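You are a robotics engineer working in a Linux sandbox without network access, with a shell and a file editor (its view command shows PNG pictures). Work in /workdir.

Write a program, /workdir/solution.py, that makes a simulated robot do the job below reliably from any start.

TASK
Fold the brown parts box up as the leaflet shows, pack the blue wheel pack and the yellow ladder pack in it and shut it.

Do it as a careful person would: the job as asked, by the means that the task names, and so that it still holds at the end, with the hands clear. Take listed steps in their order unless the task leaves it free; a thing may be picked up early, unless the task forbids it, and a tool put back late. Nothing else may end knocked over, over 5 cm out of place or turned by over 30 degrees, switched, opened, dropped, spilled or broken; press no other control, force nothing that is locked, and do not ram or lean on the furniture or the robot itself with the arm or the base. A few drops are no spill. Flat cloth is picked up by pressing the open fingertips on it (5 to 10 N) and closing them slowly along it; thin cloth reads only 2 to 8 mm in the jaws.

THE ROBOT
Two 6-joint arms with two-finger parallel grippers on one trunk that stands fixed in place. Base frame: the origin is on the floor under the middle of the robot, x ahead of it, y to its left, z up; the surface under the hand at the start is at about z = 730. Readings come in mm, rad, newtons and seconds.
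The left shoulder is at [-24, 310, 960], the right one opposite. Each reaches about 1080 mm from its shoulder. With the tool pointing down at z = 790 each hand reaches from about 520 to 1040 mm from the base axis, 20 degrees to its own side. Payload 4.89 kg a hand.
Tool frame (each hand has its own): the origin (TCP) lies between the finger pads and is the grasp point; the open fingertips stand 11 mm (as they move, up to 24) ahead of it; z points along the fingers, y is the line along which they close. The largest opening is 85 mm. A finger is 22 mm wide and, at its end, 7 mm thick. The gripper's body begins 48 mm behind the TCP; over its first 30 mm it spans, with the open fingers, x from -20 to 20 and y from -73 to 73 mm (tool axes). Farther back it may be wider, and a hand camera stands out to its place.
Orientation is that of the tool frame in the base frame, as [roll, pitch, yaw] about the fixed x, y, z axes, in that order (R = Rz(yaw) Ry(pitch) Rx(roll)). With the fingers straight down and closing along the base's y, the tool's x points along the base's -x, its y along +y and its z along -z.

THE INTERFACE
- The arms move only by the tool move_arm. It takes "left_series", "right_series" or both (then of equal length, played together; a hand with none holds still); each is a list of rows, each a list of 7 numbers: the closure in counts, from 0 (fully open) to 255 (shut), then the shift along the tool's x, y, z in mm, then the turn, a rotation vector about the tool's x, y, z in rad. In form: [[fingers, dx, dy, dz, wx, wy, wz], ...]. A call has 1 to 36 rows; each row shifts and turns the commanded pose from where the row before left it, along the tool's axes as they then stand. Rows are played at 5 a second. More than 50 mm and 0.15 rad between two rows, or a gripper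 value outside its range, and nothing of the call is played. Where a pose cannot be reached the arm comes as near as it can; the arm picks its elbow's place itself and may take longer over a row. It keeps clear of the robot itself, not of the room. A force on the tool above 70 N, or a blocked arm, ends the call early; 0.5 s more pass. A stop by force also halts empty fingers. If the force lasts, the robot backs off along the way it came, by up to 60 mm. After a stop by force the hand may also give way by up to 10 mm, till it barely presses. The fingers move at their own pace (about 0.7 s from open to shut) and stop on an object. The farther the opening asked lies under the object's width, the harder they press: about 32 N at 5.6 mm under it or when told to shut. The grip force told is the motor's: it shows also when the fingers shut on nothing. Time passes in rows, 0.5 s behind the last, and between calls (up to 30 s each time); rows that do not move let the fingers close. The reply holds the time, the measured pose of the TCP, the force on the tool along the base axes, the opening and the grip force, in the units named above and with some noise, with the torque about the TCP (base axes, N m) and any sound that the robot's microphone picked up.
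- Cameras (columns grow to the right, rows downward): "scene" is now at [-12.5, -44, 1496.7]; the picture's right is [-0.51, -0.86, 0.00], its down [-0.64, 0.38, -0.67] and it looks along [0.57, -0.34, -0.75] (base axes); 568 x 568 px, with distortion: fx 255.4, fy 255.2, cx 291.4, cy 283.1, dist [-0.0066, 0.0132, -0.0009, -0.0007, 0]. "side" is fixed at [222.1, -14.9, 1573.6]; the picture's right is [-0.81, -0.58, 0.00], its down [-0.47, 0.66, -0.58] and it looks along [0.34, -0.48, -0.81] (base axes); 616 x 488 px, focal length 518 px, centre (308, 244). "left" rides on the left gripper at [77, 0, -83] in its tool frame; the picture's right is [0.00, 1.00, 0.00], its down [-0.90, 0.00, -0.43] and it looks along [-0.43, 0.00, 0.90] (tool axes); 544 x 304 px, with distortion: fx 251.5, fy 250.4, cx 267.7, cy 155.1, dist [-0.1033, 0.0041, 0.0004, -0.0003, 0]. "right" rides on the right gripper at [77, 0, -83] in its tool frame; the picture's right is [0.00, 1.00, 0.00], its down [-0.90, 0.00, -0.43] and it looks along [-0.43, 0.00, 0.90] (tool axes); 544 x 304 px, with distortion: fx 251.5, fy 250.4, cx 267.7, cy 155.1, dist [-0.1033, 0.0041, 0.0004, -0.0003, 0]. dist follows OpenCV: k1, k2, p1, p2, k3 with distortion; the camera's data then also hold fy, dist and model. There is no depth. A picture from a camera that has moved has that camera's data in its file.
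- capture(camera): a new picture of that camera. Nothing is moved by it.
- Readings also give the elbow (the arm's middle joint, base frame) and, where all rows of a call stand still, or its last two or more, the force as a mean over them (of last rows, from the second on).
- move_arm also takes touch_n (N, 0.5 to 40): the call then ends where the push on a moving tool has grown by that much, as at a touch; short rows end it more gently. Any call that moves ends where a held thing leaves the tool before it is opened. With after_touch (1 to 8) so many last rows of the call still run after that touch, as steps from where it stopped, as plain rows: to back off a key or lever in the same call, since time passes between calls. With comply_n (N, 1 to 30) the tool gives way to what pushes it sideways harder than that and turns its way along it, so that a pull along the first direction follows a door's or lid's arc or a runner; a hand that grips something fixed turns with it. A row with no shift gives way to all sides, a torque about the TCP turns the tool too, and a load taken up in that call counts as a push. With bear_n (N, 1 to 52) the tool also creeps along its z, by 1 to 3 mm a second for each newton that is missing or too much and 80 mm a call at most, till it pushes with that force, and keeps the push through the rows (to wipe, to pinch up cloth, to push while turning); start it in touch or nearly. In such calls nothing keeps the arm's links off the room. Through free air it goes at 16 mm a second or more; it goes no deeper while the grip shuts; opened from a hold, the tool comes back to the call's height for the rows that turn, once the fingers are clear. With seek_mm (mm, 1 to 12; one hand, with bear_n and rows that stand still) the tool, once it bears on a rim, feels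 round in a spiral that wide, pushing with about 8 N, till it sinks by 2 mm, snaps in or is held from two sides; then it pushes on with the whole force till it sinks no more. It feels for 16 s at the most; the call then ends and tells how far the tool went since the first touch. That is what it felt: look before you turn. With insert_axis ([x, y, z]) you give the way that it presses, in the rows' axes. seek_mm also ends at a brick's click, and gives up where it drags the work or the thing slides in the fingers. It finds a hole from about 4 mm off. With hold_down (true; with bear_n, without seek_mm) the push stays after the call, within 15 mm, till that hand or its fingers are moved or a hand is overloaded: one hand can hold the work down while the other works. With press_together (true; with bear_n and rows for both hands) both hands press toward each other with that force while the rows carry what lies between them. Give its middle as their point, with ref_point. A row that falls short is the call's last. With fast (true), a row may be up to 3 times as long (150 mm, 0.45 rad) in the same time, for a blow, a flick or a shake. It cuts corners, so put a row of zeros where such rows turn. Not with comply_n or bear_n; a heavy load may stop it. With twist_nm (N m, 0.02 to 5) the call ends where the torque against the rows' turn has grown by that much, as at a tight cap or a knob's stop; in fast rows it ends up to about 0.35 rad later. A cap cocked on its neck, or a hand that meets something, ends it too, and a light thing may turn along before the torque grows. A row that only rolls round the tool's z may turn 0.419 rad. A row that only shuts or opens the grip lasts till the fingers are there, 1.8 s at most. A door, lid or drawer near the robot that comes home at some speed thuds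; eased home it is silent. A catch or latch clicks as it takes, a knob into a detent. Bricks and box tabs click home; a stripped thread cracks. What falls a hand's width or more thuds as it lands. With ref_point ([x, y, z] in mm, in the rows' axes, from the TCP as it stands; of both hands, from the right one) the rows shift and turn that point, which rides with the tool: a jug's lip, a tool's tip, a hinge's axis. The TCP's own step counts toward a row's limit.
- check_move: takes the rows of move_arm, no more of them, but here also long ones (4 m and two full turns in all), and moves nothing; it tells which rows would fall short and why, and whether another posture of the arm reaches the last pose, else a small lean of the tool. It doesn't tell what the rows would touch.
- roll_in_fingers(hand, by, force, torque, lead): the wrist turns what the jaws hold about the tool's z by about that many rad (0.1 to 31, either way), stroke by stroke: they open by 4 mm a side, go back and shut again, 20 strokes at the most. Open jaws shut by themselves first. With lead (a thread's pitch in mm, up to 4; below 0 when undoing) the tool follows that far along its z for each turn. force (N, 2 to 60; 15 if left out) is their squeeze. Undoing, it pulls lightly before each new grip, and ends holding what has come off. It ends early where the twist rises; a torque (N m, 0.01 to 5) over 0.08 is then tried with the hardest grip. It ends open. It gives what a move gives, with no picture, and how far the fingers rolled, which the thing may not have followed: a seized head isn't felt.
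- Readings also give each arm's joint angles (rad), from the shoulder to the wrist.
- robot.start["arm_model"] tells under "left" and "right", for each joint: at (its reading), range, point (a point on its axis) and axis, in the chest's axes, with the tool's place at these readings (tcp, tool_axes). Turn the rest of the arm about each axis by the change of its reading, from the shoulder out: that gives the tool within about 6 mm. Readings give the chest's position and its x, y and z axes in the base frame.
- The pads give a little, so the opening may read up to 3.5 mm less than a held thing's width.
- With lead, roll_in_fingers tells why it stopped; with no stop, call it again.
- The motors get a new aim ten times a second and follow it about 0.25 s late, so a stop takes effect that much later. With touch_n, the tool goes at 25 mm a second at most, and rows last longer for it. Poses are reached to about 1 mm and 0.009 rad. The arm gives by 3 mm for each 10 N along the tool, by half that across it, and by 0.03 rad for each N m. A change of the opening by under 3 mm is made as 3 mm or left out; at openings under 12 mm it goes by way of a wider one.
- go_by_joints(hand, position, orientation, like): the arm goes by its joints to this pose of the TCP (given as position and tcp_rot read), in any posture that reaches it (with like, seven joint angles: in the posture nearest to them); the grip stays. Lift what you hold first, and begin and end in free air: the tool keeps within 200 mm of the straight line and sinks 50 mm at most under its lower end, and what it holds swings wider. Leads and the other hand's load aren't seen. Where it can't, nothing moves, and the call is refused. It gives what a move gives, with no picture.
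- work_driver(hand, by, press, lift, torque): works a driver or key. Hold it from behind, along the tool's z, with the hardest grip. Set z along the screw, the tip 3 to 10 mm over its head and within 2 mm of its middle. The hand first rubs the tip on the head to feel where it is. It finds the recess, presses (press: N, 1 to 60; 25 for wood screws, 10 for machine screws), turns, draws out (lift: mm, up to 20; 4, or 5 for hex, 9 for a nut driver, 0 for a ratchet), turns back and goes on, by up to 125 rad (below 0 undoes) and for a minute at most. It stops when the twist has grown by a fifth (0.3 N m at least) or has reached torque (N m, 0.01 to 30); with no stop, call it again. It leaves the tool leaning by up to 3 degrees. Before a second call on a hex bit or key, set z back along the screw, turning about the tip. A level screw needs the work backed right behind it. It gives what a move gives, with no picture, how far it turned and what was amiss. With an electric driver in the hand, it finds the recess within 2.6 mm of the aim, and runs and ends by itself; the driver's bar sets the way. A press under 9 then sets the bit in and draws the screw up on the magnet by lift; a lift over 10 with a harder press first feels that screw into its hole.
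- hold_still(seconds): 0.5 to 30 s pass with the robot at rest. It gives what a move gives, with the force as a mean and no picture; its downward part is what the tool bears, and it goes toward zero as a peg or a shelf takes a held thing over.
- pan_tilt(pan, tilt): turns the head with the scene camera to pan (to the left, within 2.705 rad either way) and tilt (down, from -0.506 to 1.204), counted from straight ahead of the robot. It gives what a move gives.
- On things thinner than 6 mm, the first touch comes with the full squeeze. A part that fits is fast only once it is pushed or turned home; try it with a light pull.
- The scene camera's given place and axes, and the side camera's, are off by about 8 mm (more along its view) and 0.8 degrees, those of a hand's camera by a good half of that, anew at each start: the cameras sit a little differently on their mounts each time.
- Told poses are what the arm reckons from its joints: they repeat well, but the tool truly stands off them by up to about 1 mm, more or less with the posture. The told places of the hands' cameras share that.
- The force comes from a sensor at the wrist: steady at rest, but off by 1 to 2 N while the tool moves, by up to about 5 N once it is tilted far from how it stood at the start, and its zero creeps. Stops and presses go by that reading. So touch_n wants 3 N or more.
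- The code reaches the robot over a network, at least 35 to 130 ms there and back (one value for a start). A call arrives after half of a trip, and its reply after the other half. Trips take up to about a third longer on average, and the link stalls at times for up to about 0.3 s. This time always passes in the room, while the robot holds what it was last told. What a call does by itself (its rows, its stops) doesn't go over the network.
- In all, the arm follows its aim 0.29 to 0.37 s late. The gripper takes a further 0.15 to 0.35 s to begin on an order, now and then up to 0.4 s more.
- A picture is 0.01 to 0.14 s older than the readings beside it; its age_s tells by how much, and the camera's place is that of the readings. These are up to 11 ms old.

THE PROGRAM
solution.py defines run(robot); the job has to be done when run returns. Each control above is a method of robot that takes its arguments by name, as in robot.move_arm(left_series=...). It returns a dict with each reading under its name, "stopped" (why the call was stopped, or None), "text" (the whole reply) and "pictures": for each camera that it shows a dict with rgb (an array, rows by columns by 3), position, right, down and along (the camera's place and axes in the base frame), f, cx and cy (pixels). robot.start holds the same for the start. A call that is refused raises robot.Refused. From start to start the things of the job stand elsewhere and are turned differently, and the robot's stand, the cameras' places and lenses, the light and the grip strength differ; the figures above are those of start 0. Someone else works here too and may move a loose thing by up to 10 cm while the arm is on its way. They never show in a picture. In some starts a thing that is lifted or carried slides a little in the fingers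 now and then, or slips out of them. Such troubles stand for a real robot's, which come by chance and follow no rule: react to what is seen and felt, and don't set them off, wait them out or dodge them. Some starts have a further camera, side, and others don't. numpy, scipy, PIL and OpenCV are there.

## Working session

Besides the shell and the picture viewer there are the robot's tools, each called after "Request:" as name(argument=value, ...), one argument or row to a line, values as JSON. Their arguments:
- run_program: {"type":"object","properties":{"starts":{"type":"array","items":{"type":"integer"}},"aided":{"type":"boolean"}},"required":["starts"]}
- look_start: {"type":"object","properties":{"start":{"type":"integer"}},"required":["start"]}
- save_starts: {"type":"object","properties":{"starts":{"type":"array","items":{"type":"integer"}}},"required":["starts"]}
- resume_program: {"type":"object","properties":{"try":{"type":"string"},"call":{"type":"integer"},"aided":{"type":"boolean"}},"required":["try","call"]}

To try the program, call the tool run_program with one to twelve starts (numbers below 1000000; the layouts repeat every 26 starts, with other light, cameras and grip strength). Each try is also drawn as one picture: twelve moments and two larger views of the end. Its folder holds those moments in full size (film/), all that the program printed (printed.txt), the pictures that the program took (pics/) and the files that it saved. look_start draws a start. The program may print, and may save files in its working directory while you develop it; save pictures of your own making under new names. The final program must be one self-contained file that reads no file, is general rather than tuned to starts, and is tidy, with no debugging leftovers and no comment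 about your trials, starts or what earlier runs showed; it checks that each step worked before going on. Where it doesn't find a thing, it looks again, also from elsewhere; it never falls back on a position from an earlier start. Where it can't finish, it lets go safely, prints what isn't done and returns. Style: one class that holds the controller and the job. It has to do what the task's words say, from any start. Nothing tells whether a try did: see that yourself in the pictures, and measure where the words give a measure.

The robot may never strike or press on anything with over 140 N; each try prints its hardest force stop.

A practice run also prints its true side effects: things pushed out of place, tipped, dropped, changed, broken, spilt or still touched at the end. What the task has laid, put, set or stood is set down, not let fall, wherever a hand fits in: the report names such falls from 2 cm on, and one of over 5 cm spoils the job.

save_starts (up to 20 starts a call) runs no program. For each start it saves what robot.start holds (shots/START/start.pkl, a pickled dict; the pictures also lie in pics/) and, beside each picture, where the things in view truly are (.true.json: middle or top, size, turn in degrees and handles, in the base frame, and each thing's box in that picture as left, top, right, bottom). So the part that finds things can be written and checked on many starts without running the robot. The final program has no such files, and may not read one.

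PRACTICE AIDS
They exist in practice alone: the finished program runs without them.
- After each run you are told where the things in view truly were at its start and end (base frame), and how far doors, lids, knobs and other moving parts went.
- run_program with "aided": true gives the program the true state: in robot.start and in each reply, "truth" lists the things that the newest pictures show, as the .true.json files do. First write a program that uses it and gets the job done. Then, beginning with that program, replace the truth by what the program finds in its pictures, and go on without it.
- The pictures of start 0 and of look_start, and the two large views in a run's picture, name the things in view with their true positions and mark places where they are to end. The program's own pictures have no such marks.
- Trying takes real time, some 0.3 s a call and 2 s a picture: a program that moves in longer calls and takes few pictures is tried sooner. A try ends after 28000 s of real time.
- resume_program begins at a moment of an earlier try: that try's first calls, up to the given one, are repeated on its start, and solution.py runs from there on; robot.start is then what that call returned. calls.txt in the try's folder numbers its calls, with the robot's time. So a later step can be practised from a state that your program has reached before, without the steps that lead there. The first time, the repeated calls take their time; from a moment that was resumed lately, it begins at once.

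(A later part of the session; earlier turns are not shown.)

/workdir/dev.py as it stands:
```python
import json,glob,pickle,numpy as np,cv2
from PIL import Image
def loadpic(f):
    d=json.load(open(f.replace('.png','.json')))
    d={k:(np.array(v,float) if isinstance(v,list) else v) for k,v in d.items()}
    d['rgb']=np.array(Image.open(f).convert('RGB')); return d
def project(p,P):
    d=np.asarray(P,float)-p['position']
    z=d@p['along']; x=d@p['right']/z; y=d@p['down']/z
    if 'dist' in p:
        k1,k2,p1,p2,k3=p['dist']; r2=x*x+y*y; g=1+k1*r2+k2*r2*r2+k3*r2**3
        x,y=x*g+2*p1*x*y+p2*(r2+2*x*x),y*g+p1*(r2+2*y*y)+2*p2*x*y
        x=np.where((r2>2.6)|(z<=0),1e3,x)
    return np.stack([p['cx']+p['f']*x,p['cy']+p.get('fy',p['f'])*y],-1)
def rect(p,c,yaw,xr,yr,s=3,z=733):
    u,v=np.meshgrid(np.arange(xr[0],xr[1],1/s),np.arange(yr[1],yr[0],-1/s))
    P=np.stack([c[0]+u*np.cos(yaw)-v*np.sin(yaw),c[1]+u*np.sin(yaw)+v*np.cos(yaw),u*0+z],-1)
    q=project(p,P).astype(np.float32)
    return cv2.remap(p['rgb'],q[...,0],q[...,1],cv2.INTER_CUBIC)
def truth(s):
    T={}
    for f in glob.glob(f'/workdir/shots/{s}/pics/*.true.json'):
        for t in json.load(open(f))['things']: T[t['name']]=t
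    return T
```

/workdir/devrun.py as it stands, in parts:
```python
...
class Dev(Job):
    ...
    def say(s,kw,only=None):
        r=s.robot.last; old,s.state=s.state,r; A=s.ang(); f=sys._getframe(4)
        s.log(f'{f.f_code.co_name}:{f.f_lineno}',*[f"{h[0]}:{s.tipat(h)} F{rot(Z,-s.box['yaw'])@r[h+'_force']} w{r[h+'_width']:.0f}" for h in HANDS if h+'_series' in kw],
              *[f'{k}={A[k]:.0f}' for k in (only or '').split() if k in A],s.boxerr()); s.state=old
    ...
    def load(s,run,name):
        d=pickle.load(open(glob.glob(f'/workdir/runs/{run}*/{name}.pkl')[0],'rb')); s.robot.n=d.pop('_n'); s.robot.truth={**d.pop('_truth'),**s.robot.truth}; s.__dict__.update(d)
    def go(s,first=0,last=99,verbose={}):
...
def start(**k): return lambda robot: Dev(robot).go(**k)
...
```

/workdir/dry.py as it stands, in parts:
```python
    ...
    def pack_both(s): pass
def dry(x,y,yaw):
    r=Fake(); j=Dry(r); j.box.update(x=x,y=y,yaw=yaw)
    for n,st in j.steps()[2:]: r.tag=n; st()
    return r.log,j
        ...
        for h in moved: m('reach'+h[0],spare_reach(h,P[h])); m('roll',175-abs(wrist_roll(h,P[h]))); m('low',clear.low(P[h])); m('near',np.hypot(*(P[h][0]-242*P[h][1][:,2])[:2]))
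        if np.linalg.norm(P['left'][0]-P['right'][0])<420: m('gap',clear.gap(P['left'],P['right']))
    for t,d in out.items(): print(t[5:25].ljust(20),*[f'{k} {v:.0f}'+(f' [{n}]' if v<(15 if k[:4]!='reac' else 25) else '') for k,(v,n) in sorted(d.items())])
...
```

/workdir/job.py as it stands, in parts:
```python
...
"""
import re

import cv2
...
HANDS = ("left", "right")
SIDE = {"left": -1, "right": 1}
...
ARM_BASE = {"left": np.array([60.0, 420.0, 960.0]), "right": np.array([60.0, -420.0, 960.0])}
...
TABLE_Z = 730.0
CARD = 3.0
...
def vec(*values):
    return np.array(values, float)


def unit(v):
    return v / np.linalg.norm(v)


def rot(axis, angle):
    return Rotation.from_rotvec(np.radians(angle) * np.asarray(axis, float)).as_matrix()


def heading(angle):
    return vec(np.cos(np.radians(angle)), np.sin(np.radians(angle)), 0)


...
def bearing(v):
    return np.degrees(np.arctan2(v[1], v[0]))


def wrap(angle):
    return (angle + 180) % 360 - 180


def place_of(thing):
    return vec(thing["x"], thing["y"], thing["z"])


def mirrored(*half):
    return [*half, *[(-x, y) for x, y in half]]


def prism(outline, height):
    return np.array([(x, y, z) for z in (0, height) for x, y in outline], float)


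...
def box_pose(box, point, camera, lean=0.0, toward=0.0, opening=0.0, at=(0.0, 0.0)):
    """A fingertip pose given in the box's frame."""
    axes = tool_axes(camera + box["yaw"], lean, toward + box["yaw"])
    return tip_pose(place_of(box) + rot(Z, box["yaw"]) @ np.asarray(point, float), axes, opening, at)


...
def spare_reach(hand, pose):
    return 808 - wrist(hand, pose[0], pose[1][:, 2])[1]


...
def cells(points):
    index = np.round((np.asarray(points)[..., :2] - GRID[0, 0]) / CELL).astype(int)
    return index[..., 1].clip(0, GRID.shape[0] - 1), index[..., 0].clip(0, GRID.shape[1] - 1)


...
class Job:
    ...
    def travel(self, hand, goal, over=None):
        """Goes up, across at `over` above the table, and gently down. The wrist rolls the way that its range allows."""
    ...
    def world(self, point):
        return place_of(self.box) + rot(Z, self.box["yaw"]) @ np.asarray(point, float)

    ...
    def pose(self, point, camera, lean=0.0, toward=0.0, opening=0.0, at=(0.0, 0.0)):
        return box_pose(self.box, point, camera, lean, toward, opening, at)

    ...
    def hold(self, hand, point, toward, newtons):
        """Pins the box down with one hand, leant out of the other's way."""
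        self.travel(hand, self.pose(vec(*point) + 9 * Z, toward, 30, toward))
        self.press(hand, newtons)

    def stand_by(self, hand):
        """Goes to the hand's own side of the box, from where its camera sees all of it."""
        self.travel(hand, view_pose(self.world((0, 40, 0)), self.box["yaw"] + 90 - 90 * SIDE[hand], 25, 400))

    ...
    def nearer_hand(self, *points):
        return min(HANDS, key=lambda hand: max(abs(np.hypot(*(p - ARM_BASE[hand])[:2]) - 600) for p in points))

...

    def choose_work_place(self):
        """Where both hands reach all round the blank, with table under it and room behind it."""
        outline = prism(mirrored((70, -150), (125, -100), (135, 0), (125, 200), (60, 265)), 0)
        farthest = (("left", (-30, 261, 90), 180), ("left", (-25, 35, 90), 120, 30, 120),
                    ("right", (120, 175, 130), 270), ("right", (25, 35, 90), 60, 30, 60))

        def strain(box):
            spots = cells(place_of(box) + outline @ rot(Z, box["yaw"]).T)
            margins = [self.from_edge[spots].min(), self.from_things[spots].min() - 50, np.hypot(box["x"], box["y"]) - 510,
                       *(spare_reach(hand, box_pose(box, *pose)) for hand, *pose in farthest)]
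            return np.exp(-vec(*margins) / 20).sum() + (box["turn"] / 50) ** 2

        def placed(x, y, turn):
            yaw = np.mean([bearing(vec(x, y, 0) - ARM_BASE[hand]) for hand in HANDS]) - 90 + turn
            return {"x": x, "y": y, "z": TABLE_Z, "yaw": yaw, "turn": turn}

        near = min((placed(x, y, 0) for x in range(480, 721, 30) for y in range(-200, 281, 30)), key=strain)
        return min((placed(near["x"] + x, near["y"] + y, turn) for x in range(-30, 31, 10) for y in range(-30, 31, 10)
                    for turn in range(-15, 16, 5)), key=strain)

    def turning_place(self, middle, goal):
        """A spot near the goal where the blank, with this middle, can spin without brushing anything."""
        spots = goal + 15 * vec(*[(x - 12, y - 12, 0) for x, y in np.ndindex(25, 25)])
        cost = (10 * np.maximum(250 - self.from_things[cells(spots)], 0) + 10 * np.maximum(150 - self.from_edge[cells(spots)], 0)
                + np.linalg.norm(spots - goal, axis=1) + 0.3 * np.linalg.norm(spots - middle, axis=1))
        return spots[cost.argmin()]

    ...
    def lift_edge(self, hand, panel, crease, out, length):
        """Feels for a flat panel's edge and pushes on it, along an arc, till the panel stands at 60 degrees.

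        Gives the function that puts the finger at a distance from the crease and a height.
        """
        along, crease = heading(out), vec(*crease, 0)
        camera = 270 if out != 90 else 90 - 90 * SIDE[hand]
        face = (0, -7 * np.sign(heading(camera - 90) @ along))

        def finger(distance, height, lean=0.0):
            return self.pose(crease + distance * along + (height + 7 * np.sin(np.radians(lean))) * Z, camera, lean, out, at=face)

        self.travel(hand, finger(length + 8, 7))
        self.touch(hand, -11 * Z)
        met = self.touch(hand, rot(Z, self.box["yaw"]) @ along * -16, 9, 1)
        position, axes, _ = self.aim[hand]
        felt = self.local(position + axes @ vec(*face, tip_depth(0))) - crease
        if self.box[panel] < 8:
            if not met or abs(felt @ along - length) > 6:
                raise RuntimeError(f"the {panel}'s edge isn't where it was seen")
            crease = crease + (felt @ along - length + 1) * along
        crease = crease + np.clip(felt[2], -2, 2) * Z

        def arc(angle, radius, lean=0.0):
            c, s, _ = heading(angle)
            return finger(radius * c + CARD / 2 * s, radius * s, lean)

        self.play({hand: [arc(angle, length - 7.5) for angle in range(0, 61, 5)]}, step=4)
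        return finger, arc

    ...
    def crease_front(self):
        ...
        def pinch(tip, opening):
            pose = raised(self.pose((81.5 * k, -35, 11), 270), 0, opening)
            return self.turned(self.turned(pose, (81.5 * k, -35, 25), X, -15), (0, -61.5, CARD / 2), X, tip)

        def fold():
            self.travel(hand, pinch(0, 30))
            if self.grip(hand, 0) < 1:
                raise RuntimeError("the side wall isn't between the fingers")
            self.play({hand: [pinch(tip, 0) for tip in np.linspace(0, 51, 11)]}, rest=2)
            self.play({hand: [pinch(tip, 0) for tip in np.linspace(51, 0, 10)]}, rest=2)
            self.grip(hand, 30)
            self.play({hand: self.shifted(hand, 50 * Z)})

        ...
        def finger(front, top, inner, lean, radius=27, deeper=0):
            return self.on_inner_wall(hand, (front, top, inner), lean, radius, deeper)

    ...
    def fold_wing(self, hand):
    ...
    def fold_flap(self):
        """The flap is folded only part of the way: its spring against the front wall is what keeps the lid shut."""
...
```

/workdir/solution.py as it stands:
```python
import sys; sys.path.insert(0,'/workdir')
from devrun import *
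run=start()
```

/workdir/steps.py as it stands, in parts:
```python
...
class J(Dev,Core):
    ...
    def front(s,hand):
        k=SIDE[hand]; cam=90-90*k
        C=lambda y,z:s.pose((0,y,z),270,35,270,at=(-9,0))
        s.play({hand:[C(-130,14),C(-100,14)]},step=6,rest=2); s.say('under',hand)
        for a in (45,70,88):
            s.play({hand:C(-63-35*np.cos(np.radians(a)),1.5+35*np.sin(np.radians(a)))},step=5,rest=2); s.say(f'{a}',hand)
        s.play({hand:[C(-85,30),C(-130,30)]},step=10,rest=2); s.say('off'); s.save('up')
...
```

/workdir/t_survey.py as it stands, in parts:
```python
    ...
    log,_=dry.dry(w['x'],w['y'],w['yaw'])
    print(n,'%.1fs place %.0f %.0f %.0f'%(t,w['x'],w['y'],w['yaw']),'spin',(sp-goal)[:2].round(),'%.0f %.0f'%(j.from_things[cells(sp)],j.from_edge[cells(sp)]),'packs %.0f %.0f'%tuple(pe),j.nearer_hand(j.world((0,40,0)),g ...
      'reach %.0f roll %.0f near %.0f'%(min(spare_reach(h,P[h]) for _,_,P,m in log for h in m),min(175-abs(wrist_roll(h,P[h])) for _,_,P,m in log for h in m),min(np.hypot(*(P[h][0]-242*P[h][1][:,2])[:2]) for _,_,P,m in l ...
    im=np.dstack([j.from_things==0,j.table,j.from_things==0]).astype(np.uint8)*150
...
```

```bash
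cd /workdir; python3 - <<'E'
import pickle,numpy as np
s=pickle.load(open('shots/9/start.pkl','rb'))
np.set_printoptions(precision=2,suppress=True)
for h in('left','right'):
    m=s['arm_model'][h]; print(h,type(m), m.keys() if isinstance(m,dict) else '')
    for j in (m['joints'] if 'joints' in m else m): print(j)
print(s['left_position'],s['left_elbow'],s['right_position'],s['right_elbow'])
E
grep -n "slide\|place\|origin" runs/023*/solution.py runs/024*/solution.py | head; head -3 runs/036*/calls.txt; ls -la --time-style=full-iso runs/036*/ | head -30
```

```text
left <class 'dict'> dict_keys(['at', 'range', 'point', 'axis', 'slides', 'tcp', 'tool_axes'])
at
range
point
axis
slides
tcp
tool_axes
right <class 'dict'> dict_keys(['at', 'range', 'point', 'axis', 'slides', 'tcp', 'tool_axes'])
at
range
point
axis
slides
tcp
tool_axes
[658.6, 277.1, 1054.3] [175.1, 411.0, 1368.9] [698.9, -256.9, 1011.1] [226.0, -405.1, 1351.1]
runs/023_start9/solution.py:4:    j=J(robot); j.load('012','placed'); j.snap('side','scene')
1 2.9 s move_arm
2 5.0 s move_arm
3 5.0 s capture
total 20220
drwxr-xr-x  4 agent agent     4096 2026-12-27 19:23:50.689800129 +0000 .
drwxr-xr-x 36 agent agent     4096 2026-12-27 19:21:15.037794440 +0000 ..
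-rw-r--r--  1 agent agent     1915 1970-01-01 00:00:00.000000000 +0000 calls.txt
-rw-r--r--  1 agent agent   941381 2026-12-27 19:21:21.949794693 +0000 cp0.pkl
-rw-r--r--  1 agent agent   941956 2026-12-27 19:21:30.656620465 +0000 cp1.pkl
-rw-r--r--  1 agent agent   941942 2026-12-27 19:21:50.692828701 +0000 cp2.pkl
-rw-r--r--  1 agent agent   942023 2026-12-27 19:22:14.767565496 +0000 cp3.pkl
-rw-r--r--  1 agent agent   942053 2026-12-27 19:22:40.322274833 +0000 cp4.pkl
-rw-r--r--  1 agent agent   942053 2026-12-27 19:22:59.647446381 +0000 cp5.pkl
-rw-r--r--  1 agent agent   942053 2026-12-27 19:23:19.829799001 +0000 cp6.pkl
-rw-r--r--  1 agent agent   942063 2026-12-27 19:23:35.466510486 +0000 cp7.pkl
drwxr-xr-x  2 agent agent     4096 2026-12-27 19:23:50.641800128 +0000 film
-rw-r--r--  1 agent agent  1163159 1970-01-01 00:00:00.000000000 +0000 film.png
drwxr-xr-x  2 agent agent     4096 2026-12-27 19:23:34.942089727 +0000 pics
-rw-r--r--  1 agent agent 11973800 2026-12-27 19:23:43.229799857 +0000 pics.pkl
-rw-r--r--  1 agent agent     1537 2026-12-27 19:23:43.201799856 +0000 printed.txt
-rw-r--r--  1 agent agent       75 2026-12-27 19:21:15.058604635 +0000 solution.py
```

```bash
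cd /workdir; python3 - <<'E'
s=open('dry.py').read()
s=s.replace("def dry(x,y,yaw):",'''def arm(hand,pose):
    along=pose[1][:,2]; c=pose[0]-242*along; centre=c-ARM_BASE[hand]
    side=heading(bearing(centre)+90-SIDE[hand]*np.degrees(np.arcsin(min(1,134/np.hypot(*centre[:2])))))
    axis=unit(np.cross(along,side)); link=centre-100*axis; pl=link-side*(link@side); d=min(np.linalg.norm(pl),816); u=unit(pl)
    up=unit(Z-u*(u@Z)); a=(425**2-392**2+d*d)/2/d; el=u*a+up*np.sqrt(max(0,425**2-a*a)); off=side*np.sign(link@side); B=ARM_BASE[hand]
    return [(B+138*off,B+el+138*off,60),(B+el+7*off,B+pl+7*off,45),(B+pl,B+link,45),(B+link,c,45),(c,c+100*along,45)]
T_=np.linspace(0,1,12)[:,None]
def armgap(P):
    A,B=[[(a+T_*(b-a),r) for a,b,r in arm(h,P[h])] for h in HANDS]
    return min(np.linalg.norm(p[:,None]-q,axis=2).min()-r-s for p,r in A for q,s in B)
def dry(x,y,yaw):''')
s=s.replace("        if np.linalg.norm(P['left'][0]-P['right'][0])<420","        m('arms',armgap(P))\n        if np.linalg.norm(P['left'][0]-P['right'][0])<420")
open('dry.py','w').write(s)
E
python3 - <<'E'
import sys; sys.path.insert(0,'/workdir')
import pickle,dry,numpy as np
from job import *
s=pickle.load(open('/workdir/shots/9/start.pkl','rb'))
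for h in HANDS:
    p=(np.array(s[h+'_position']),Rotation.from_euler('xyz',s[h+'_tcp_rot']).as_matrix(),85)
    print(dry.arm(h,p)[1][0].round(),s[h+'_elbow'])
d=pickle.load(open([f for f in __import__('glob').glob('/workdir/runs/024*/front.pkl')][0],'rb')); print(d['origin'],d['yaw'])
E
python3 dry.py 578 215 -93 | cut -c1-250; python3 dry.py 600 150 -78 | cut -c1-250
```

```text
[ 175.  411. 1369.] [175.1, 411.0, 1368.9]
[ 226. -405. 1351.] [226.0, -405.1, 1351.1]
[617. 152. 730.] -74.0
re the blank         arms 177 gap 115 low 163 near 566 reachl 261 reachr 25 [travel:454 calibrate:33 dry:47] roll 42
the left side up     arms 69 gap 9 [fold:734 until:680 fold_side:738] low 35 near 573 reachl 276 reachr 209 roll 62
the right side up    arms 69 gap 9 [fold:734 until:680 fold_side:738] low 35 near 576 reachl 276 reachr 142 roll 62
the right front ear  arms 80 gap 46 low 35 near 497 reachl 210 reachr 164 roll 18
the left front ear i arms 99 gap 46 low 35 near 568 reachl 276 reachr 53 roll 54
e the front wall     arms 207 gap 161 low 45 near 482 reachl 276 reachr 209 roll 62
the front wall over  arms 1 [travel:454 fold:798 until:680] gap -6 [fold:811 until:680 fold_front:820] low 26 near 342 reachl 248 reachr 24 [fold:814 until:680 fold_front:820] roll 33
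the right back ear i arms 115 gap 34 low 53 near 524 reachl 276 reachr 78 roll 62
the left back ear in arms 66 gap 34 low 53 near 425 reachl 276 reachr 209 roll 62
the back wall up     arms 98 gap 36 low 21 near 524 reachl 71 reachr 99 roll 62
the lid's wings and  arms 64 gap 15 [fold:863 until:680 fold_flap:866] low 35 near 606 reachl 85 reachr 47 roll 62
 the box up          arms 131 gap 70 low 25 near 445 reachl 220 reachr 133 roll 62
the lid              arms 45 gap 34 low 27 near 296 reachl 109 reachr 187 roll 62
1694 rows
re the blank         arms 247 gap 179 low 163 near 582 reachl 223 reachr 50 roll 60
the left side up     arms 69 gap 9 [fold:734 until:680 fold_side:738] low 35 near 623 reachl 326 reachr 158 roll 83
the right side up    arms 69 gap 9 [fold:734 until:680 fold_side:738] low 35 near 619 reachl 326 reachr 158 roll 83
the right front ear  arms 99 gap 46 low 35 near 527 reachl 214 reachr 158 roll 34
the left front ear i arms 99 gap 46 low 35 near 533 reachl 326 reachr 28 roll 36
e the front wall     arms 207 gap 161 low 45 near 420 reachl 317 reachr 158 roll 83
the front wall over  arms 62 gap -6 [fold:811 until:680 fold_front:820] low 26 near 291 reachl 265 reachr 33 roll 51
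the right back ear i arms 97 gap 34 low 53 near 465 reachl 326 reachr 80 roll 83
the left back ear in arms 96 gap 34 low 53 near 456 reachl 265 reachr 158 roll 83
the back wall up     arms 98 gap 36 low 21 near 474 reachl 78 reachr 65 roll 83
the lid's wings and  arms 64 gap 15 [fold:863 until:680 fold_flap:866] low 35 near 698 reachl 78 reachr 15 [travel:454 lift_edge:708 fold:850] roll 83
 the box up          arms 137 gap 70 low 25 near 470 reachl 242 reachr 143 roll 83
the lid              arms 110 gap 34 low 27 near 323 reachl 92 reachr 158 roll 83
1701 rows
```

```bash
cd /workdir; python3 - <<'E'
s=open('job.py').read()
old=s[s.index("    def choose_work_place(self):"):s.index("    def turning_place(self")]
new='''    def choose_work_place(self):
        """Where both hands reach all round the blank, with table under it, room behind it and no arm before it."""
        outline = prism(mirrored((82, -80), (135, -10), (125, 200), (60, 265)), 0)
        farthest = (("left", (-30, 261, 70), 180), ("left", (-25, 35, 90), 120, 30, 120),
                    ("right", (120, 175, 70), 270), ("right", (25, 35, 90), 60, 30, 60))

        def strain(x, y, turn):
            box = placed(x, y, turn)
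            spots = cells(place_of(box) + outline @ rot(Z, box["yaw"]).T)
            wrist_before = place_of(box) + 320 * heading(box["yaw"] - 90)
            margins = [self.from_edge[spots].min(), self.from_things[spots].min() - 40,
                       np.hypot(*wrist_before[:2]) - 190, 160 - abs(wrist_before[1]),
                       *(spare_reach(hand, box_pose(box, *pose)) for hand, *pose in farthest)]
            return np.exp(-vec(*margins) / 20).sum() + (turn / 50) ** 2

        def placed(x, y, turn):
            yaw = np.mean([bearing(vec(x, y, 0) - ARM_BASE[hand]) for hand in HANDS]) - 90 + turn
            return {"x": x, "y": y, "z": TABLE_Z, "yaw": yaw}

        def best(*ranges):
            return min(itertools.product(*ranges), key=lambda choice: strain(*choice))

        x, y, _ = best(range(480, 721, 30), range(-200, 281, 30), (-10, 0, 10))
        return placed(*best(range(x - 30, x + 31, 10), range(y - 30, y + 31, 10), range(-15, 16, 5)))

'''
s=s.replace(old,new).replace("import re\n","import itertools\nimport re\n")
s=s.replace("self.travel(hand, finger(length + 8, 7))","self.travel(hand, finger(length + 8, 7), over=70)")
s=s.replace("(81.5 * k, -35, 25), X, -15)","(81.5 * k, -35, 25), X, -22)").replace("np.linspace(0, 51, 11)","np.linspace(0, 58, 12)").replace("np.linspace(51, 0, 10)","np.linspace(58, 0, 10)")
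open('job.py','w').write(s)
s=open('t_survey.py').read()
s=s.replace("'reach %.0f roll %.0f near %.0f'%(","'edge %.0f things %.0f arms %.0f reach %.0f roll %.0f near %.0f'%(j.from_edge[cells(place_of(w)+prism(mirrored((82,-62),(135,0),(125,200),(60,265)),0)@rot(Z,w['yaw']).T)].min(),j.from_things[cells(place_of(w)+prism(mirrored((82,-150),(135,0),(125,200),(60,265)),0)@rot(Z,w['yaw']).T)].min(),min(dry.armgap(P) for _,_,P,m in log[::4]),")
s=s.replace("'spin',(sp-goal)[:2].round(),'%.0f %.0f'%(j.from_things[cells(sp)],j.from_edge[cells(sp)]),'packs %.0f %.0f'%tuple(pe),j.nearer_hand(j.world((0,40,0)),goal),","'from %.0f %.0f %.0f'%(j.box['x'],j.box['y'],wrap(j.box['yaw'])),")
open('t_survey.py','w').write(s)
E
python3 t_survey.py
```

```text
0 1.3s place 530 -60 -84 from 580 -298 -117 edge 70 things 95 arms 64 reach 55 roll 28 near 205
1 1.2s place 560 140 -81 from 694 117 -76 edge 63 things 102 arms 64 reach 70 roll 33 near 252
2 1.5s place 580 120 -82 from 623 37 -123 edge 63 things 138 arms 62 reach 69 roll 34 near 266
3 1.1s place 570 130 -81 from 695 144 61 edge 67 things 122 arms 62 reach 70 roll 33 near 259
4 1.3s place 570 170 -78 from 808 107 137 edge 39 things 118 arms 64 reach 39 roll 32 near 270
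5 1.2s place 550 180 -78 from 630 112 -9 edge 39 things 102 arms 64 reach 46 roll 32 near 255
6 1.2s place 610 130 -86 from 801 47 -16 edge 42 things 145 arms 64 reach 39 roll 29 near 304
7 1.5s place 550 -50 -83 from 477 -323 -39 edge 55 things 126 arms 62 reach 45 roll 28 near 225
8 1.3s place 590 140 -81 from 720 65 -164 edge 39 things 86 arms 62 reach 46 roll 33 near 281
9 1.7s place 610 130 -86 from 700 113 -95 edge 46 things 116 arms 64 reach 39 roll 29 near 304
10 1.6s place 540 180 -78 from 625 94 16 edge 35 things 84 arms 64 reach 54 roll 32 near 246
11 1.4s place 570 170 -78 from 760 156 106 edge 42 things 126 arms 64 reach 39 roll 32 near 270
12 1.5s place 550 -50 -83 from 578 -300 -77 edge 65 things 147 arms 62 reach 45 roll 28 near 225
13 1.6s place 550 210 -76 from 742 61 -63 edge 18 things 104 arms 64 reach 21 roll 31 near 266
14 1.3s place 590 90 -84 from 725 71 -114 edge 60 things 108 arms 64 reach 56 roll 34 near 270
15 1.6s place 560 140 -81 from 666 30 21 edge 67 things 104 arms 64 reach 70 roll 33 near 252
16 1.6s place 610 130 -86 from 724 55 36 edge 49 things 142 arms 64 reach 39 roll 29 near 304
17 1.7s place 600 130 -86 from 715 81 -28 edge 49 things 120 arms 64 reach 49 roll 29 near 294
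18 1.5s place 560 210 -76 from 636 225 26 edge 18 things 115 arms 64 reach 13 roll 31 near 275
19 1.3s place 540 -80 -85 from 565 -289 -60 edge 50 things 215 arms 62 reach 33 roll 28 near 214
20 1.5s place 550 -50 -83 from 484 -263 -62 edge 55 things 133 arms 62 reach 45 roll 28 near 225
21 1.6s place 550 210 -76 from 668 137 116 edge 18 things 157 arms 64 reach 21 roll 31 near 266
22 1.3s place 540 180 -73 from 776 41 6 edge 39 things 90 arms 62 reach 37 roll 35 near 242
23 1.3s place 550 180 -78 from 709 112 -5 edge 39 things 109 arms 64 reach 46 roll 32 near 255
24 1.5s place 540 180 -78 from 661 164 21 edge 35 things 86 arms 64 reach 54 roll 32 near 246
25 1.5s place 560 170 -78 from 642 89 97 edge 39 things 116 arms 62 reach 47 roll 32 near 261
```

Request:
run_program(
  starts=[9,0],
  aided=true,
)

```text
start 9: the program ran to its end; ended at 544 s after 223 calls; force stops 0; side effects: none; picture: runs/037_start9/film.png
truly, at the start (base frame, mm): brown parts box middle [703.0, 110.0, 731.0], turned -96.0 degrees; blue wheel pack middle [961.0, -131.0, 747.0], turned -23.0 degrees; brown parts box inside top [705.0, 110.0, 733.0], turned -96.0 degrees; yellow ladder pack middle [927.0, -214.0, 747.0], turned -23.0 degrees; brown parts box left front ear middle [629.0, 222.0, 731.0], turned to -0.0 degrees (shut 90.0, open 0.0); brown parts box left side middle [714.0, 213.0, 731.0], turned to 0.0 degrees (shut 90.0, open 0.0); brown parts box left back ear middle [796.0, 204.0, 731.0], turned to 0.0 degrees (shut 90.0, open 0.0); brown parts box front wall middle [620.0, 119.0, 731.0], turned to -0.0 degrees (shut 90.0, open 0.0); brown parts box wall top middle [596.0, 122.0, 731.0], turned to -0.0 degrees (shut 90.0, open 0.0);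 brown parts box inner wall middle [571.0, 124.0, 731.0], turned to 0.0 degrees (shut 90.0, open 0.0); spares project board middle [944.0, -172.0, 734.0], turned -23.0 degrees; brown parts box right side middle [693.0, 8.0, 731.0], turned to 0.0 degrees (shut 90.0, open 0.0); brown parts box right back ear middle [775.0, 0.0, 731.0], turned to 0.0 degrees (shut 90.0, open 0.0); brown parts box back wall middle [786.0, 102.0, 731.0], turned to -0.0 degrees (shut 90.0, open 0.0); brown parts box left lid wing middle [876.0, 186.0, 731.0], turned to 0.0 degrees (shut 90.0, open 0.0); brown parts box right front ear middle [608.0, 17.0, 731.0], turned to -0.0 degrees (shut 90.0, open 0.0)
truly, at the end (base frame, mm): brown parts box middle [608.0, 154.0, 731.0], turned -78.0 degrees; blue wheel pack middle [961.0, -131.0, 747.0], turned -23.0 degrees; brown parts box inside top [610.0, 155.0, 733.0], turned -78.0 degrees; yellow ladder pack middle [619.0, 129.0, 763.0], turned 94.0 degrees; brown parts box wall top middle [551.0, 142.0, 775.0], turned to 79.2 degrees (shut 90.0, open 0.0); brown parts box inner wall middle [555.0, 142.0, 755.0], turned to 99.7 degrees (shut 90.0, open 0.0); brown parts box front wall middle [548.0, 141.0, 753.0], turned to 89.4 degrees (shut 90.0, open 0.0); brown parts box right back ear middle [680.0, 111.0, 753.0], turned to 84.2 degrees (shut 90.0, open 0.0); brown parts box right side middle [626.0, 75.0, 753.0], turned to 89.6 degrees (shut 90.0, open 0.0); brown parts box right front ear middle [563.0, 88.0, 753.0], turned to 89.5 degrees (shut 90.0, open 0.0); brown parts box left back ear middle [655.0, 223.0, 753.0], turned to 84.1 degrees (shut 90.0, open 0.0); brown parts box left side middle [590.0, 234.0, 753.0], turned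 to 89.5 degrees (shut 90.0, open 0.0); brown parts box left front ear middle [539.0, 195.0, 753.0], turned to 89.5 degrees (shut 90.0, open 0.0); brown parts box back wall middle [686.0, 172.0, 743.0], turned to 33.3 degrees (shut 90.0, open 0.0); brown parts box lid middle [750.0, 186.0, 786.0], turned to -0.1 degrees (shut 90.0, open 0.0); brown parts box right lid wing middle [760.0, 109.0, 801.0], turned to 90.1 degrees (shut 90.0, open 0.0)
truly, parts that move: brown parts box left front ear turns from 90 (shut) to 0 (open) degrees: -0 at the start, -78.7 to 147.9 on the way, 89.5 at the end; brown parts box left side turns from 90 (shut) to 0 (open) degrees: 0 at the start, 0 to 160.9 on the way, 89.5 at the end; brown parts box left back ear turns from 90 (shut) to 0 (open) degrees: 0 at the start, -78.7 to 149.7 on the way, 84.1 at the end; brown parts box front wall turns from 90 (shut) to 0 (open) degrees: -0 at the start, -0 to 91.4 on the way, 89.4 at the end; brown parts box wall top turns from 90 (shut) to 0 (open) degrees: -0 at the start, -0 to 95.5 on the way, 79.2 at the end; brown parts box inner wall turns from 90 (shut) to 0 (open) degrees: 0 at the start, 0 to 109.3 on the way, 99.7 at the end; brown parts box right side turns from 90 (shut) to 0 (open) degrees: 0 at the start, 0 to 160.7 on the way, 89.6 at the end; brown parts box right back ear turns from 90 (shut) to 0 (open) degrees: 0 at the start, -77.9 to 149 on the way, 84.2 at the end
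en 1917 clash 0.004 RS=90/88 RFE=-42/-39 RBE=-39/-39
62 t140 == 4 fold the right side up
73 t172 look err(0.1,-1.6,-0.1,0.1) seen 1870 clash 0.004 RFE=76/74 RS=91/88
73 t172 == 5 fold the right front ear in
84 t203 look err(0.3,-0.8,-0.1,0.2) seen 1798 clash 0.004 LFE=69/69 LS=88/84
84 t203 == 6 fold the left front ear in
94 t227 look err(0.3,-0.9,-1.1,0.2) seen 1649 clash 0.005 FW=17/15
94 t227 == 7 crease the front wall
117 t289 look err(-0.1,-0.7,-1.1,-0.1) seen 1689 clash 0.006 FW=90/90
117 t289 == 8 roll the front wall over
  ! 119 t295 press:429 hold:479  ['heard: click, click']
128 t319 look err(0.5,-0.5,-1.1,-0.2) seen 1595 clash 0.005 RBE=77/77 RS=95/90
128 t319 == 9 fold the right back ear in
139 t349 look err(-0.1,-0.3,-1.1,-0.1) seen 1527 clash 0.003 LBE=76/78 LS=94/90
139 t349 == 10 fold the left back ear in
149 t379 look err(0.5,-0.6,-0.3,-0.0) tilt34 seen 676 clash 0.002 floor=34/nan
149 t379 == 11 fold the back wall up
158 t405 look err(0.3,-0.4,-0.3,-0.0) tilt34 seen 626 clash 0.000 LW=119/91
166 t426 look err(-0.8,0.3,-0.3,0.5) tilt34 seen 641 clash 0.002 FL=58/55
179 t462 look err(-0.2,-0.5,-0.3,0.5) tilt34 seen 706 clash 0.004 RW=122/90
179 t462 == 12 fold the lid's wings and flap
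190 t489 look err(-0.1,0.3,-0.1,-0.3) seen 1326 clash 0.002 BW=34/33 LID=-0/-0
190 t489 == 13 stand the box up
193 t495 pack yellow ok seen 430 clash 0.04 pitch 1 err[ 1.2  1.3 -4.5] 0.2 tilt0 at[363. 281.  18.]
196 t500 pack yellow ok seen 468 clash 0.02 pitch -3 err[0.8 0.3 0.1] 0.4 tilt0 at[363. 281.  18.]
202 t512 pack yellow ok seen 291 clash 0.03 pitch 2 err[1.2 0.4 2.5] -0.3 tilt0 at[-0. -6. 67.]
214 t529 look err(-0.1,0.3,-0.1,0.5) seen 1415 clash 0.002
217 t533 pack yellow ok seen 383 clash 0.02 pitch 27 err[-1.7  0.9  9.4] -1.8 tilt21 at[27.  5. 34.]
  ! 219 t538 travel:455 pick_up:972  ['right hand out of reach, approached as far as the arm can: row 11 (row 11: the arm would meet the other arm; short by 7.']
Interrupted: the right hand can't reach
  ! 222 t543 draw_back:700 let_go:1128  ['right hand out of reach, approached as far as the arm can: row 4 (row 4: the arm would meet the other arm; short by 7.0 ']
  ! 223 t544 travel:455 stand_by:483  ['left hand out of reach, approached as far as the arm can: row 2 (row 2: the arm would meet the other arm; short by 30.0 ']
223 t544 look err(-0.1,0.3,-0.1,0.5) seen 1415 clash 0.002
STOPPED the left hand can't reach
LFE=90 LS=90 LBE=84 FW=89 WT=79 IW=100 RS=90 RBE=84 BW=33 LW=91 RFE=90 LID=-0 RW=90 FL=55

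start 0: the program ran to its end; ended at 516 s after 202 calls; force stops 0; side effects: spares box lid is still touched; picture: runs/037_start0/film.png
truly, at the start (base frame, mm): brown parts box middle [587.0, -295.0, 731.0], turned -117.0 degrees; blue wheel pack middle [612.0, -705.0, 747.0], turned -146.0 degrees; brown parts box inside top [589.0, -296.0, 733.0], turned -117.0 degrees; yellow ladder pack middle [562.0, -630.0, 747.0], turned -146.0 degrees; brown parts box left front ear middle [559.0, -165.0, 731.0], turned to -0.0 degrees (shut 90.0, open 0.0); brown parts box inner wall middle [469.0, -234.0, 731.0], turned to 0.0 degrees (shut 90.0, open 0.0); brown parts box wall top middle [491.0, -245.0, 731.0], turned to -0.0 degrees (shut 90.0, open 0.0); spares project board middle [587.0, -668.0, 734.0], turned -146.0 degrees; brown parts box front wall middle [513.0, -257.0, 731.0], turned to -0.0 degrees (shut 90.0, open 0.0); brown parts box left side middle [635.0, -204.0, 731.0], turned to 0.0 degrees (shut 90.0, open 0.0); brown parts box right side middle [539.0, -387.0, 731.0], turned to 0.0 degrees (shut 90.0, open 0.0); brown parts box right front ear middle [464.0, -347.0, 731.0], turned to -0.0 degrees (shut 90.0, open 0.0); brown parts box right back ear middle [613.0, -425.0, 731.0], turned to 0.0 degrees (shut 90.0, open 0.0); brown parts box right lid wing middle [690.0, -453.0, 731.0], turned to 0.0 degrees (shut 90.0, open 0.0); brown parts box left back ear middle [708.0, -242.0, 731.0], turned to 0.0 degrees (shut 90.0, open 0.0); brown parts box back wall middle [661.0, -334.0, 731.0], turned to -0.0 degrees (shut 90.0, open 0.0)
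truly, at the end (base frame, mm): brown parts box middle [566.0, -60.0, 764.0], turned -87.0 degrees; blue wheel pack middle [612.0, -705.0, 747.0], turned -146.0 degrees; brown parts box inside top [568.0, -59.0, 764.0], turned -87.0 degrees; yellow ladder pack middle [562.0, -630.0, 747.0], turned -146.0 degrees; brown parts box lid middle [720.0, -52.0, 731.0], turned to 4.5 degrees (shut 90.0, open 0.0); brown parts box left lid wing middle [719.0, 25.0, 747.0], turned to 90.8 degrees (shut 90.0, open 0.0); brown parts box back wall middle [642.0, -56.0, 733.0], turned to 23.7 degrees (shut 90.0, open 0.0); brown parts box lid flap middle [786.0, -49.0, 746.0], turned to 55.7 degrees (shut 90.0, open 0.0); brown parts box left back ear middle [628.0, 1.0, 754.0], turned to 82.3 degrees (shut 90.0, open 0.0); brown parts box right back ear middle [635.0, -114.0, 754.0], turned to 79.4 degrees (shut 90.0, open 0.0); brown parts box right lid wing middle [727.0, -145.0, 732.0], turned to 0.3 degrees (shut 90.0, open 0.0); brown parts box left side middle [572.0, 22.0, 783.0], turned to 89.7 degrees (shut 90.0, open 0.0); brown parts box right side middle [580.0, -141.0, 783.0], turned to 88.5 degrees (shut 90.0, open 0.0); brown parts box inner wall middle [529.0, -61.0, 810.0], turned to 100.5 degrees (shut 90.0, open 0.0); brown parts box wall top middle [535.0, -61.0, 830.0], turned to 78.3 degrees (shut 90.0, open 0.0); brown parts box left front ear middle [522.0, -7.0, 810.0], turned to 89.5 degrees (shut 90.0, open 0.0)
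truly, parts that move: brown parts box left front ear turns from 90 (shut) to 0 (open) degrees: -0 at the start, -78.1 to 146.8 on the way, 89.5 at the end; brown parts box inner wall turns from 90 (shut) to 0 (open) degrees: 0 at the start, 0 to 108.7 on the way, 100.5 at the end; brown parts box wall top turns from 90 (shut) to 0 (open) degrees: -0 at the start, -0 to 97 on the way, 78.3 at the end; brown parts box front wall turns from 90 (shut) to 0 (open) degrees: -0 at the start, -0 to 91 on the way, 89.5 at the end; brown parts box left side turns from 90 (shut) to 0 (open) degrees: 0 at the start, 0 to 160.7 on the way, 89.7 at the end; brown parts box right side turns from 90 (shut) to 0 (open) degrees: 0 at the start, 0 to 160.7 on the way, 88.5 at the end; brown parts box right front ear turns from 90 (shut) to 0 (open) degrees: -0 at the start, -77.8 to 146.8 on the way, 89.7 at the end; brown parts box right back ear turns from 90 (shut) to 0 (open) degrees: 0 at the start, -77.8 to 152 on the way, 79.4 at the end
'stopped', 'text', 'taken', 'truth', 'pictures']
3 t7 blank r 591 -294 243 err(-3.2,3.2,0.5,-0.4) seen 808 clash 0.002
['stopped', 'text', 'taken', 'truth', 'pictures']
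6 t7 work place 550 -50 -83
6 t7 == 0 find the blank
14 t25 blank r 578 -143 240 err(-4.0,2.2,0.5,-0.3) seen 798 clash 0.001
21 t38 blank r 566 -50 241 err(-4.2,0.9,0.5,-0.5) seen 860 clash 0.001
  ! 26 t54 drag:657 lay_out:673 stopped in row 4 (right hand): the held thing left the tool; the commanded pose is now the 
28 t57 blank r 551 -56 275 err(-2.3,3.5,-0.5,-0.0) seen 763 clash 0.001
28 t57 == 1 lay the blank within reach
46 t91 calib err(1.1,0.9,0.8,-0.4) [ 2.9  6.   7.8  0.  -0.4  0.4] [-4.2 -1.3 -3.5  0.1  0.1  0.4]
46 t91 == 2 measure the blank
61 t131 look err(0.8,1.1,1.8,-0.3) seen 1909 clash 0.002 LS=87/87 LFE=-40/-38 LBE=-39/-38
61 t131 == 3 fold the left side up
76 t172 look err(1.2,0.8,1.8,-0.4) seen 1988 clash 0.004 RS=88/86 RFE=-42/-38 RBE=-38/-38
76 t172 == 4 fold the right side up
87 t204 look err(0.9,0.8,1.8,-0.4) seen 1975 clash 0.003 RFE=77/76 RS=85/81
87 t204 == 5 fold the right front ear in
98 t235 look err(0.8,0.9,1.8,-0.4) seen 1840 clash 0.003 LFE=83/78 LS=82/81
98 t235 == 6 fold the left front ear in
108 t258 look err(1.3,0.8,0.8,-0.7) seen 1585 clash 0.005 FW=23/24
108 t258 == 7 crease the front wall
131 t320 look err(0.8,0.8,0.8,-0.3) seen 1644 clash 0.007 FW=89/90
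131 t320 == 8 roll the front wall over
  ! 133 t326 press:429 hold:479  ['heard: click, click']
142 t349 look err(1.0,0.7,0.8,-0.3) seen 1578 clash 0.004 RBE=79/79 RS=94/90
142 t349 == 9 fold the right back ear in
153 t379 look err(0.9,0.9,0.8,-0.3) seen 1553 clash 0.002 LBE=73/75 LS=96/90
153 t379 == 10 fold the left back ear in
163 t408 look err(1.9,0.3,-1.9,-0.2) tilt28 seen 697 clash 0.001 floor=28/nan
163 t408 == 11 fold the back wall up
172 t432 look err(1.7,0.4,-1.9,0.1) tilt28 seen 693 clash 0.001 LW=88/91
180 t453 look err(2.0,0.1,-1.9,0.2) tilt28 seen 654 clash 0.002 FL=56/56
Interrupted: the right wing's edge isn't where it was seen
190 t481 look err(-0.3,1.7,-1.9,-0.9) tilt28 seen 658 clash 0.004 RW=3/0
Interrupted: the right wing's edge isn't where it was seen
196 t498 look err(-0.2,1.0,-1.9,-1.0) tilt28 seen 650 clash 0.004 RW=4/0
Interrupted: the right wing's edge isn't where it was seen
202 t516 look err(-0.5,1.2,-1.9,-1.0) tilt28 seen 648 clash 0.004 RW=1/0
STOPPED it doesn't stay as it is folded
LFE=90 IW=100 WT=78 FW=90 LS=90 RS=88 RFE=90 RBE=79 RW=0 LBE=82 BW=24 LID=4 LW=91 FL=56
```

```bash
cd /workdir; head -22 runs/037_start9/printed.txt; grep -n "click" runs/024*/printed.txt; sed -i 's/if k==.capture. and s.n<5: print(list(r0))/pass/' devrun.py
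python3 - <<'E'
s=open('/workdir/devrun.py').read()
s=s.replace("glob.glob(f'/workdir/runs/{run}*/{name}.pkl')[0]","glob.glob(f'/workdir/runs/{run}*/{name}.pkl')[0]")
open('/workdir/devrun.py','w').write(s)
E
cat > solution.py <<'E'
import sys; sys.path.insert(0,'/workdir')
from devrun import *
def run(robot):
    j=Dev(robot); j.load('037_start0','cp11'); j.fold_wing('left'); j.fold_flap(); j.robot.verbose=lambda kw:j.say(kw,'RW BW LID')
    j.hold("left", (-20, 150, CARD), 180, 40); j.stand_by('right')
    try: j.lift_edge('right','right wing',(77.5,175),0,34.5)
    except RuntimeError as e: print(e)
E
```

```text
['stopped', 'text', 'taken', 'truth', 'pictures']
3 t5 blank l 701 113 264 err(-2.9,-2.8,0.5,0.4) seen 708 clash 0.000
['stopped', 'text', 'taken', 'truth', 'pictures']
6 t5 work place 610 130 -86
6 t5 == 0 find the blank
14 t24 blank l 613 132 274 err(-3.5,-2.1,0.5,0.3) seen 652 clash 0.000
14 t24 == 1 lay the blank within reach
32 t58 calib err(-0.1,-0.4,-0.1,0.0) [-2.7 -0.8  4.  -0.3  0.1  0.4] [-1.2  3.7  8.5  0.2  0.1 -0.2]
32 t58 == 2 measure the blank
47 t98 look err(-0.2,-0.6,-0.1,0.1) seen 1760 clash 0.005 LS=91/87 LFE=-42/-39 LBE=-38/-39
47 t98 == 3 fold the left side up
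62 t140 look err(0.3,-0.5,-0.1,0.1) seen 1917 clash 0.004 RS=90/88 RFE=-42/-39 RBE=-39/-39
62 t140 == 4 fold the right side up
73 t172 look err(0.1,-1.6,-0.1,0.1) seen 1870 clash 0.004 RFE=76/74 RS=91/88
73 t172 == 5 fold the right front ear in
84 t203 look err(0.3,-0.8,-0.1,0.2) seen 1798 clash 0.004 LFE=69/69 LS=88/84
84 t203 == 6 fold the left front ear in
94 t227 look err(0.3,-0.9,-1.1,0.2) seen 1649 clash 0.005 FW=17/15
94 t227 == 7 crease the front wall
117 t289 look err(-0.1,-0.7,-1.1,-0.1) seen 1689 clash 0.006 FW=90/90
117 t289 == 8 roll the front wall over
  ! 119 t295 press:429 hold:479  ['heard: click, click']
```

Request:
resume_program(
  try="037_start0",
  call=163,
  aided=true,
)

```text
start 0: the program ran to its end; ended at 475 s after 24 calls; force stops 0; side effects: spares box lid is still touched; spares box right dust is still touched; picture: runs/038_start0/film.png
truly, at the start (base frame, mm): brown parts box middle [587.0, -295.0, 731.0], turned -117.0 degrees; blue wheel pack middle [612.0, -705.0, 747.0], turned -146.0 degrees; brown parts box inside top [589.0, -296.0, 733.0], turned -117.0 degrees; yellow ladder pack middle [562.0, -630.0, 747.0], turned -146.0 degrees; brown parts box left front ear middle [559.0, -165.0, 731.0], turned to -0.0 degrees (shut 90.0, open 0.0); brown parts box inner wall middle [469.0, -234.0, 731.0], turned to 0.0 degrees (shut 90.0, open 0.0); brown parts box wall top middle [491.0, -245.0, 731.0], turned to -0.0 degrees (shut 90.0, open 0.0); spares project board middle [587.0, -668.0, 734.0], turned -146.0 degrees; brown parts box front wall middle [513.0, -257.0, 731.0], turned to -0.0 degrees (shut 90.0, open 0.0); brown parts box left side middle [635.0, -204.0, 731.0], turned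 to 0.0 degrees (shut 90.0, open 0.0); brown parts box right side middle [539.0, -387.0, 731.0], turned to 0.0 degrees (shut 90.0, open 0.0); brown parts box right front ear middle [464.0, -347.0, 731.0], turned to -0.0 degrees (shut 90.0, open 0.0); brown parts box right back ear middle [613.0, -425.0, 731.0], turned to 0.0 degrees (shut 90.0, open 0.0); brown parts box right lid wing middle [690.0, -453.0, 731.0], turned to 0.0 degrees (shut 90.0, open 0.0); brown parts box left back ear middle [708.0, -242.0, 731.0], turned to 0.0 degrees (shut 90.0, open 0.0); brown parts box back wall middle [661.0, -334.0, 731.0], turned to -0.0 degrees (shut 90.0, open 0.0)
truly, at the end (base frame, mm): brown parts box middle [565.0, -60.0, 764.0], turned -87.0 degrees; blue wheel pack middle [612.0, -705.0, 747.0], turned -146.0 degrees; brown parts box inside top [568.0, -60.0, 764.0], turned -87.0 degrees; yellow ladder pack middle [562.0, -630.0, 747.0], turned -146.0 degrees; brown parts box right lid wing middle [726.0, -144.0, 732.0], turned to 1.0 degrees (shut 90.0, open 0.0); brown parts box lid middle [719.0, -52.0, 731.0], turned to 4.5 degrees (shut 90.0, open 0.0); brown parts box left lid wing middle [718.0, 25.0, 747.0], turned to 91.0 degrees (shut 90.0, open 0.0); brown parts box back wall middle [641.0, -56.0, 733.0], turned to 23.7 degrees (shut 90.0, open 0.0); brown parts box left back ear middle [627.0, 1.0, 754.0], turned to 82.4 degrees (shut 90.0, open 0.0); brown parts box lid flap middle [785.0, -48.0, 746.0], turned to 55.4 degrees (shut 90.0, open 0.0); brown parts box right back ear middle [634.0, -114.0, 754.0], turned to 79.3 degrees (shut 90.0, open 0.0); brown parts box left side middle [571.0, 22.0, 783.0], turned to 89.8 degrees (shut 90.0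, open 0.0); brown parts box right side middle [580.0, -141.0, 783.0], turned to 88.4 degrees (shut 90.0, open 0.0); brown parts box inner wall middle [528.0, -62.0, 810.0], turned to 100.5 degrees (shut 90.0, open 0.0); brown parts box wall top middle [534.0, -61.0, 830.0], turned to 78.3 degrees (shut 90.0, open 0.0); brown parts box left front ear middle [521.0, -8.0, 810.0], turned to 89.6 degrees (shut 90.0, open 0.0)
truly, parts that move: brown parts box left front ear turns from 90 (shut) to 0 (open) degrees: -0 at the start, -78.1 to 146.8 on the way, 89.6 at the end; brown parts box inner wall turns from 90 (shut) to 0 (open) degrees: 0 at the start, 0 to 108.7 on the way, 100.5 at the end; brown parts box wall top turns from 90 (shut) to 0 (open) degrees: -0 at the start, -0 to 97 on the way, 78.3 at the end; brown parts box front wall turns from 90 (shut) to 0 (open) degrees: -0 at the start, -0 to 91 on the way, 89.5 at the end; brown parts box left side turns from 90 (shut) to 0 (open) degrees: 0 at the start, 0 to 160.7 on the way, 89.8 at the end; brown parts box right side turns from 90 (shut) to 0 (open) degrees: 0 at the start, 0 to 160.7 on the way, 88.4 at the end; brown parts box right front ear turns from 90 (shut) to 0 (open) degrees: -0 at the start, -77.8 to 146.8 on the way, 89.7 at the end; brown parts box right back ear turns from 90 (shut) to 0 (open) degrees: 0 at the start, -77.8 to 152 on the way, 79.3 at the end
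172 t432 look err(2.0,0.3,-1.9,-0.0) tilt28 seen 702 clash 0.001 LW=88/91
180 t452 look err(2.2,0.1,-1.9,0.2) tilt28 seen 681 clash 0.001 FL=55/56
181 t456 travel:455 l:[-19.2 149.5  11.1] F[-1.  -0.  -1.5] w0 RW=1 BW=24 LID=4 err(2.2,0.1,-1.9,0.2) tilt28
182 t458 press:429 l:[-19.  149.    6.4] F[ -6.3 -12.2  38.5] w0 RW=1 BW=24 LID=4 err(2.2,0.1,-1.9,0.2) tilt28
183 t461 ease_off:436 r:[ 19.3 147.4   9.3] F[-1.5  1.5 -1.9] w0 RW=1 BW=24 LID=4 err(2.2,0.1,-1.9,0.2) tilt28
184 t464 travel:455 r:[142.9  41.3 242.5] F[-2.1  1.3 -0.7] w0 RW=1 BW=24 LID=4 err(2.2,0.1,-1.9,0.2) tilt28
185 t469 travel:455 r:[127.2 173.9   6.5] F[-0.2  0.4  0.9] w0 RW=1 BW=24 LID=4 err(2.2,0.1,-1.9,0.2) tilt28
186 t471 touch:421 r:[127.8 173.9  -1.1] F[-0.3 -0.9  1.3] w0 RW=1 BW=24 LID=4 err(2.2,0.1,-1.9,0.2) tilt28
187 t475 touch:421 r:[115.1 173.9  -1.2] F[ 8.4 -3.1  1.6] w0 RW=1 BW=24 LID=4 err(2.2,0.1,-1.9,0.2) tilt28
the right wing's edge isn't where it was seen
```

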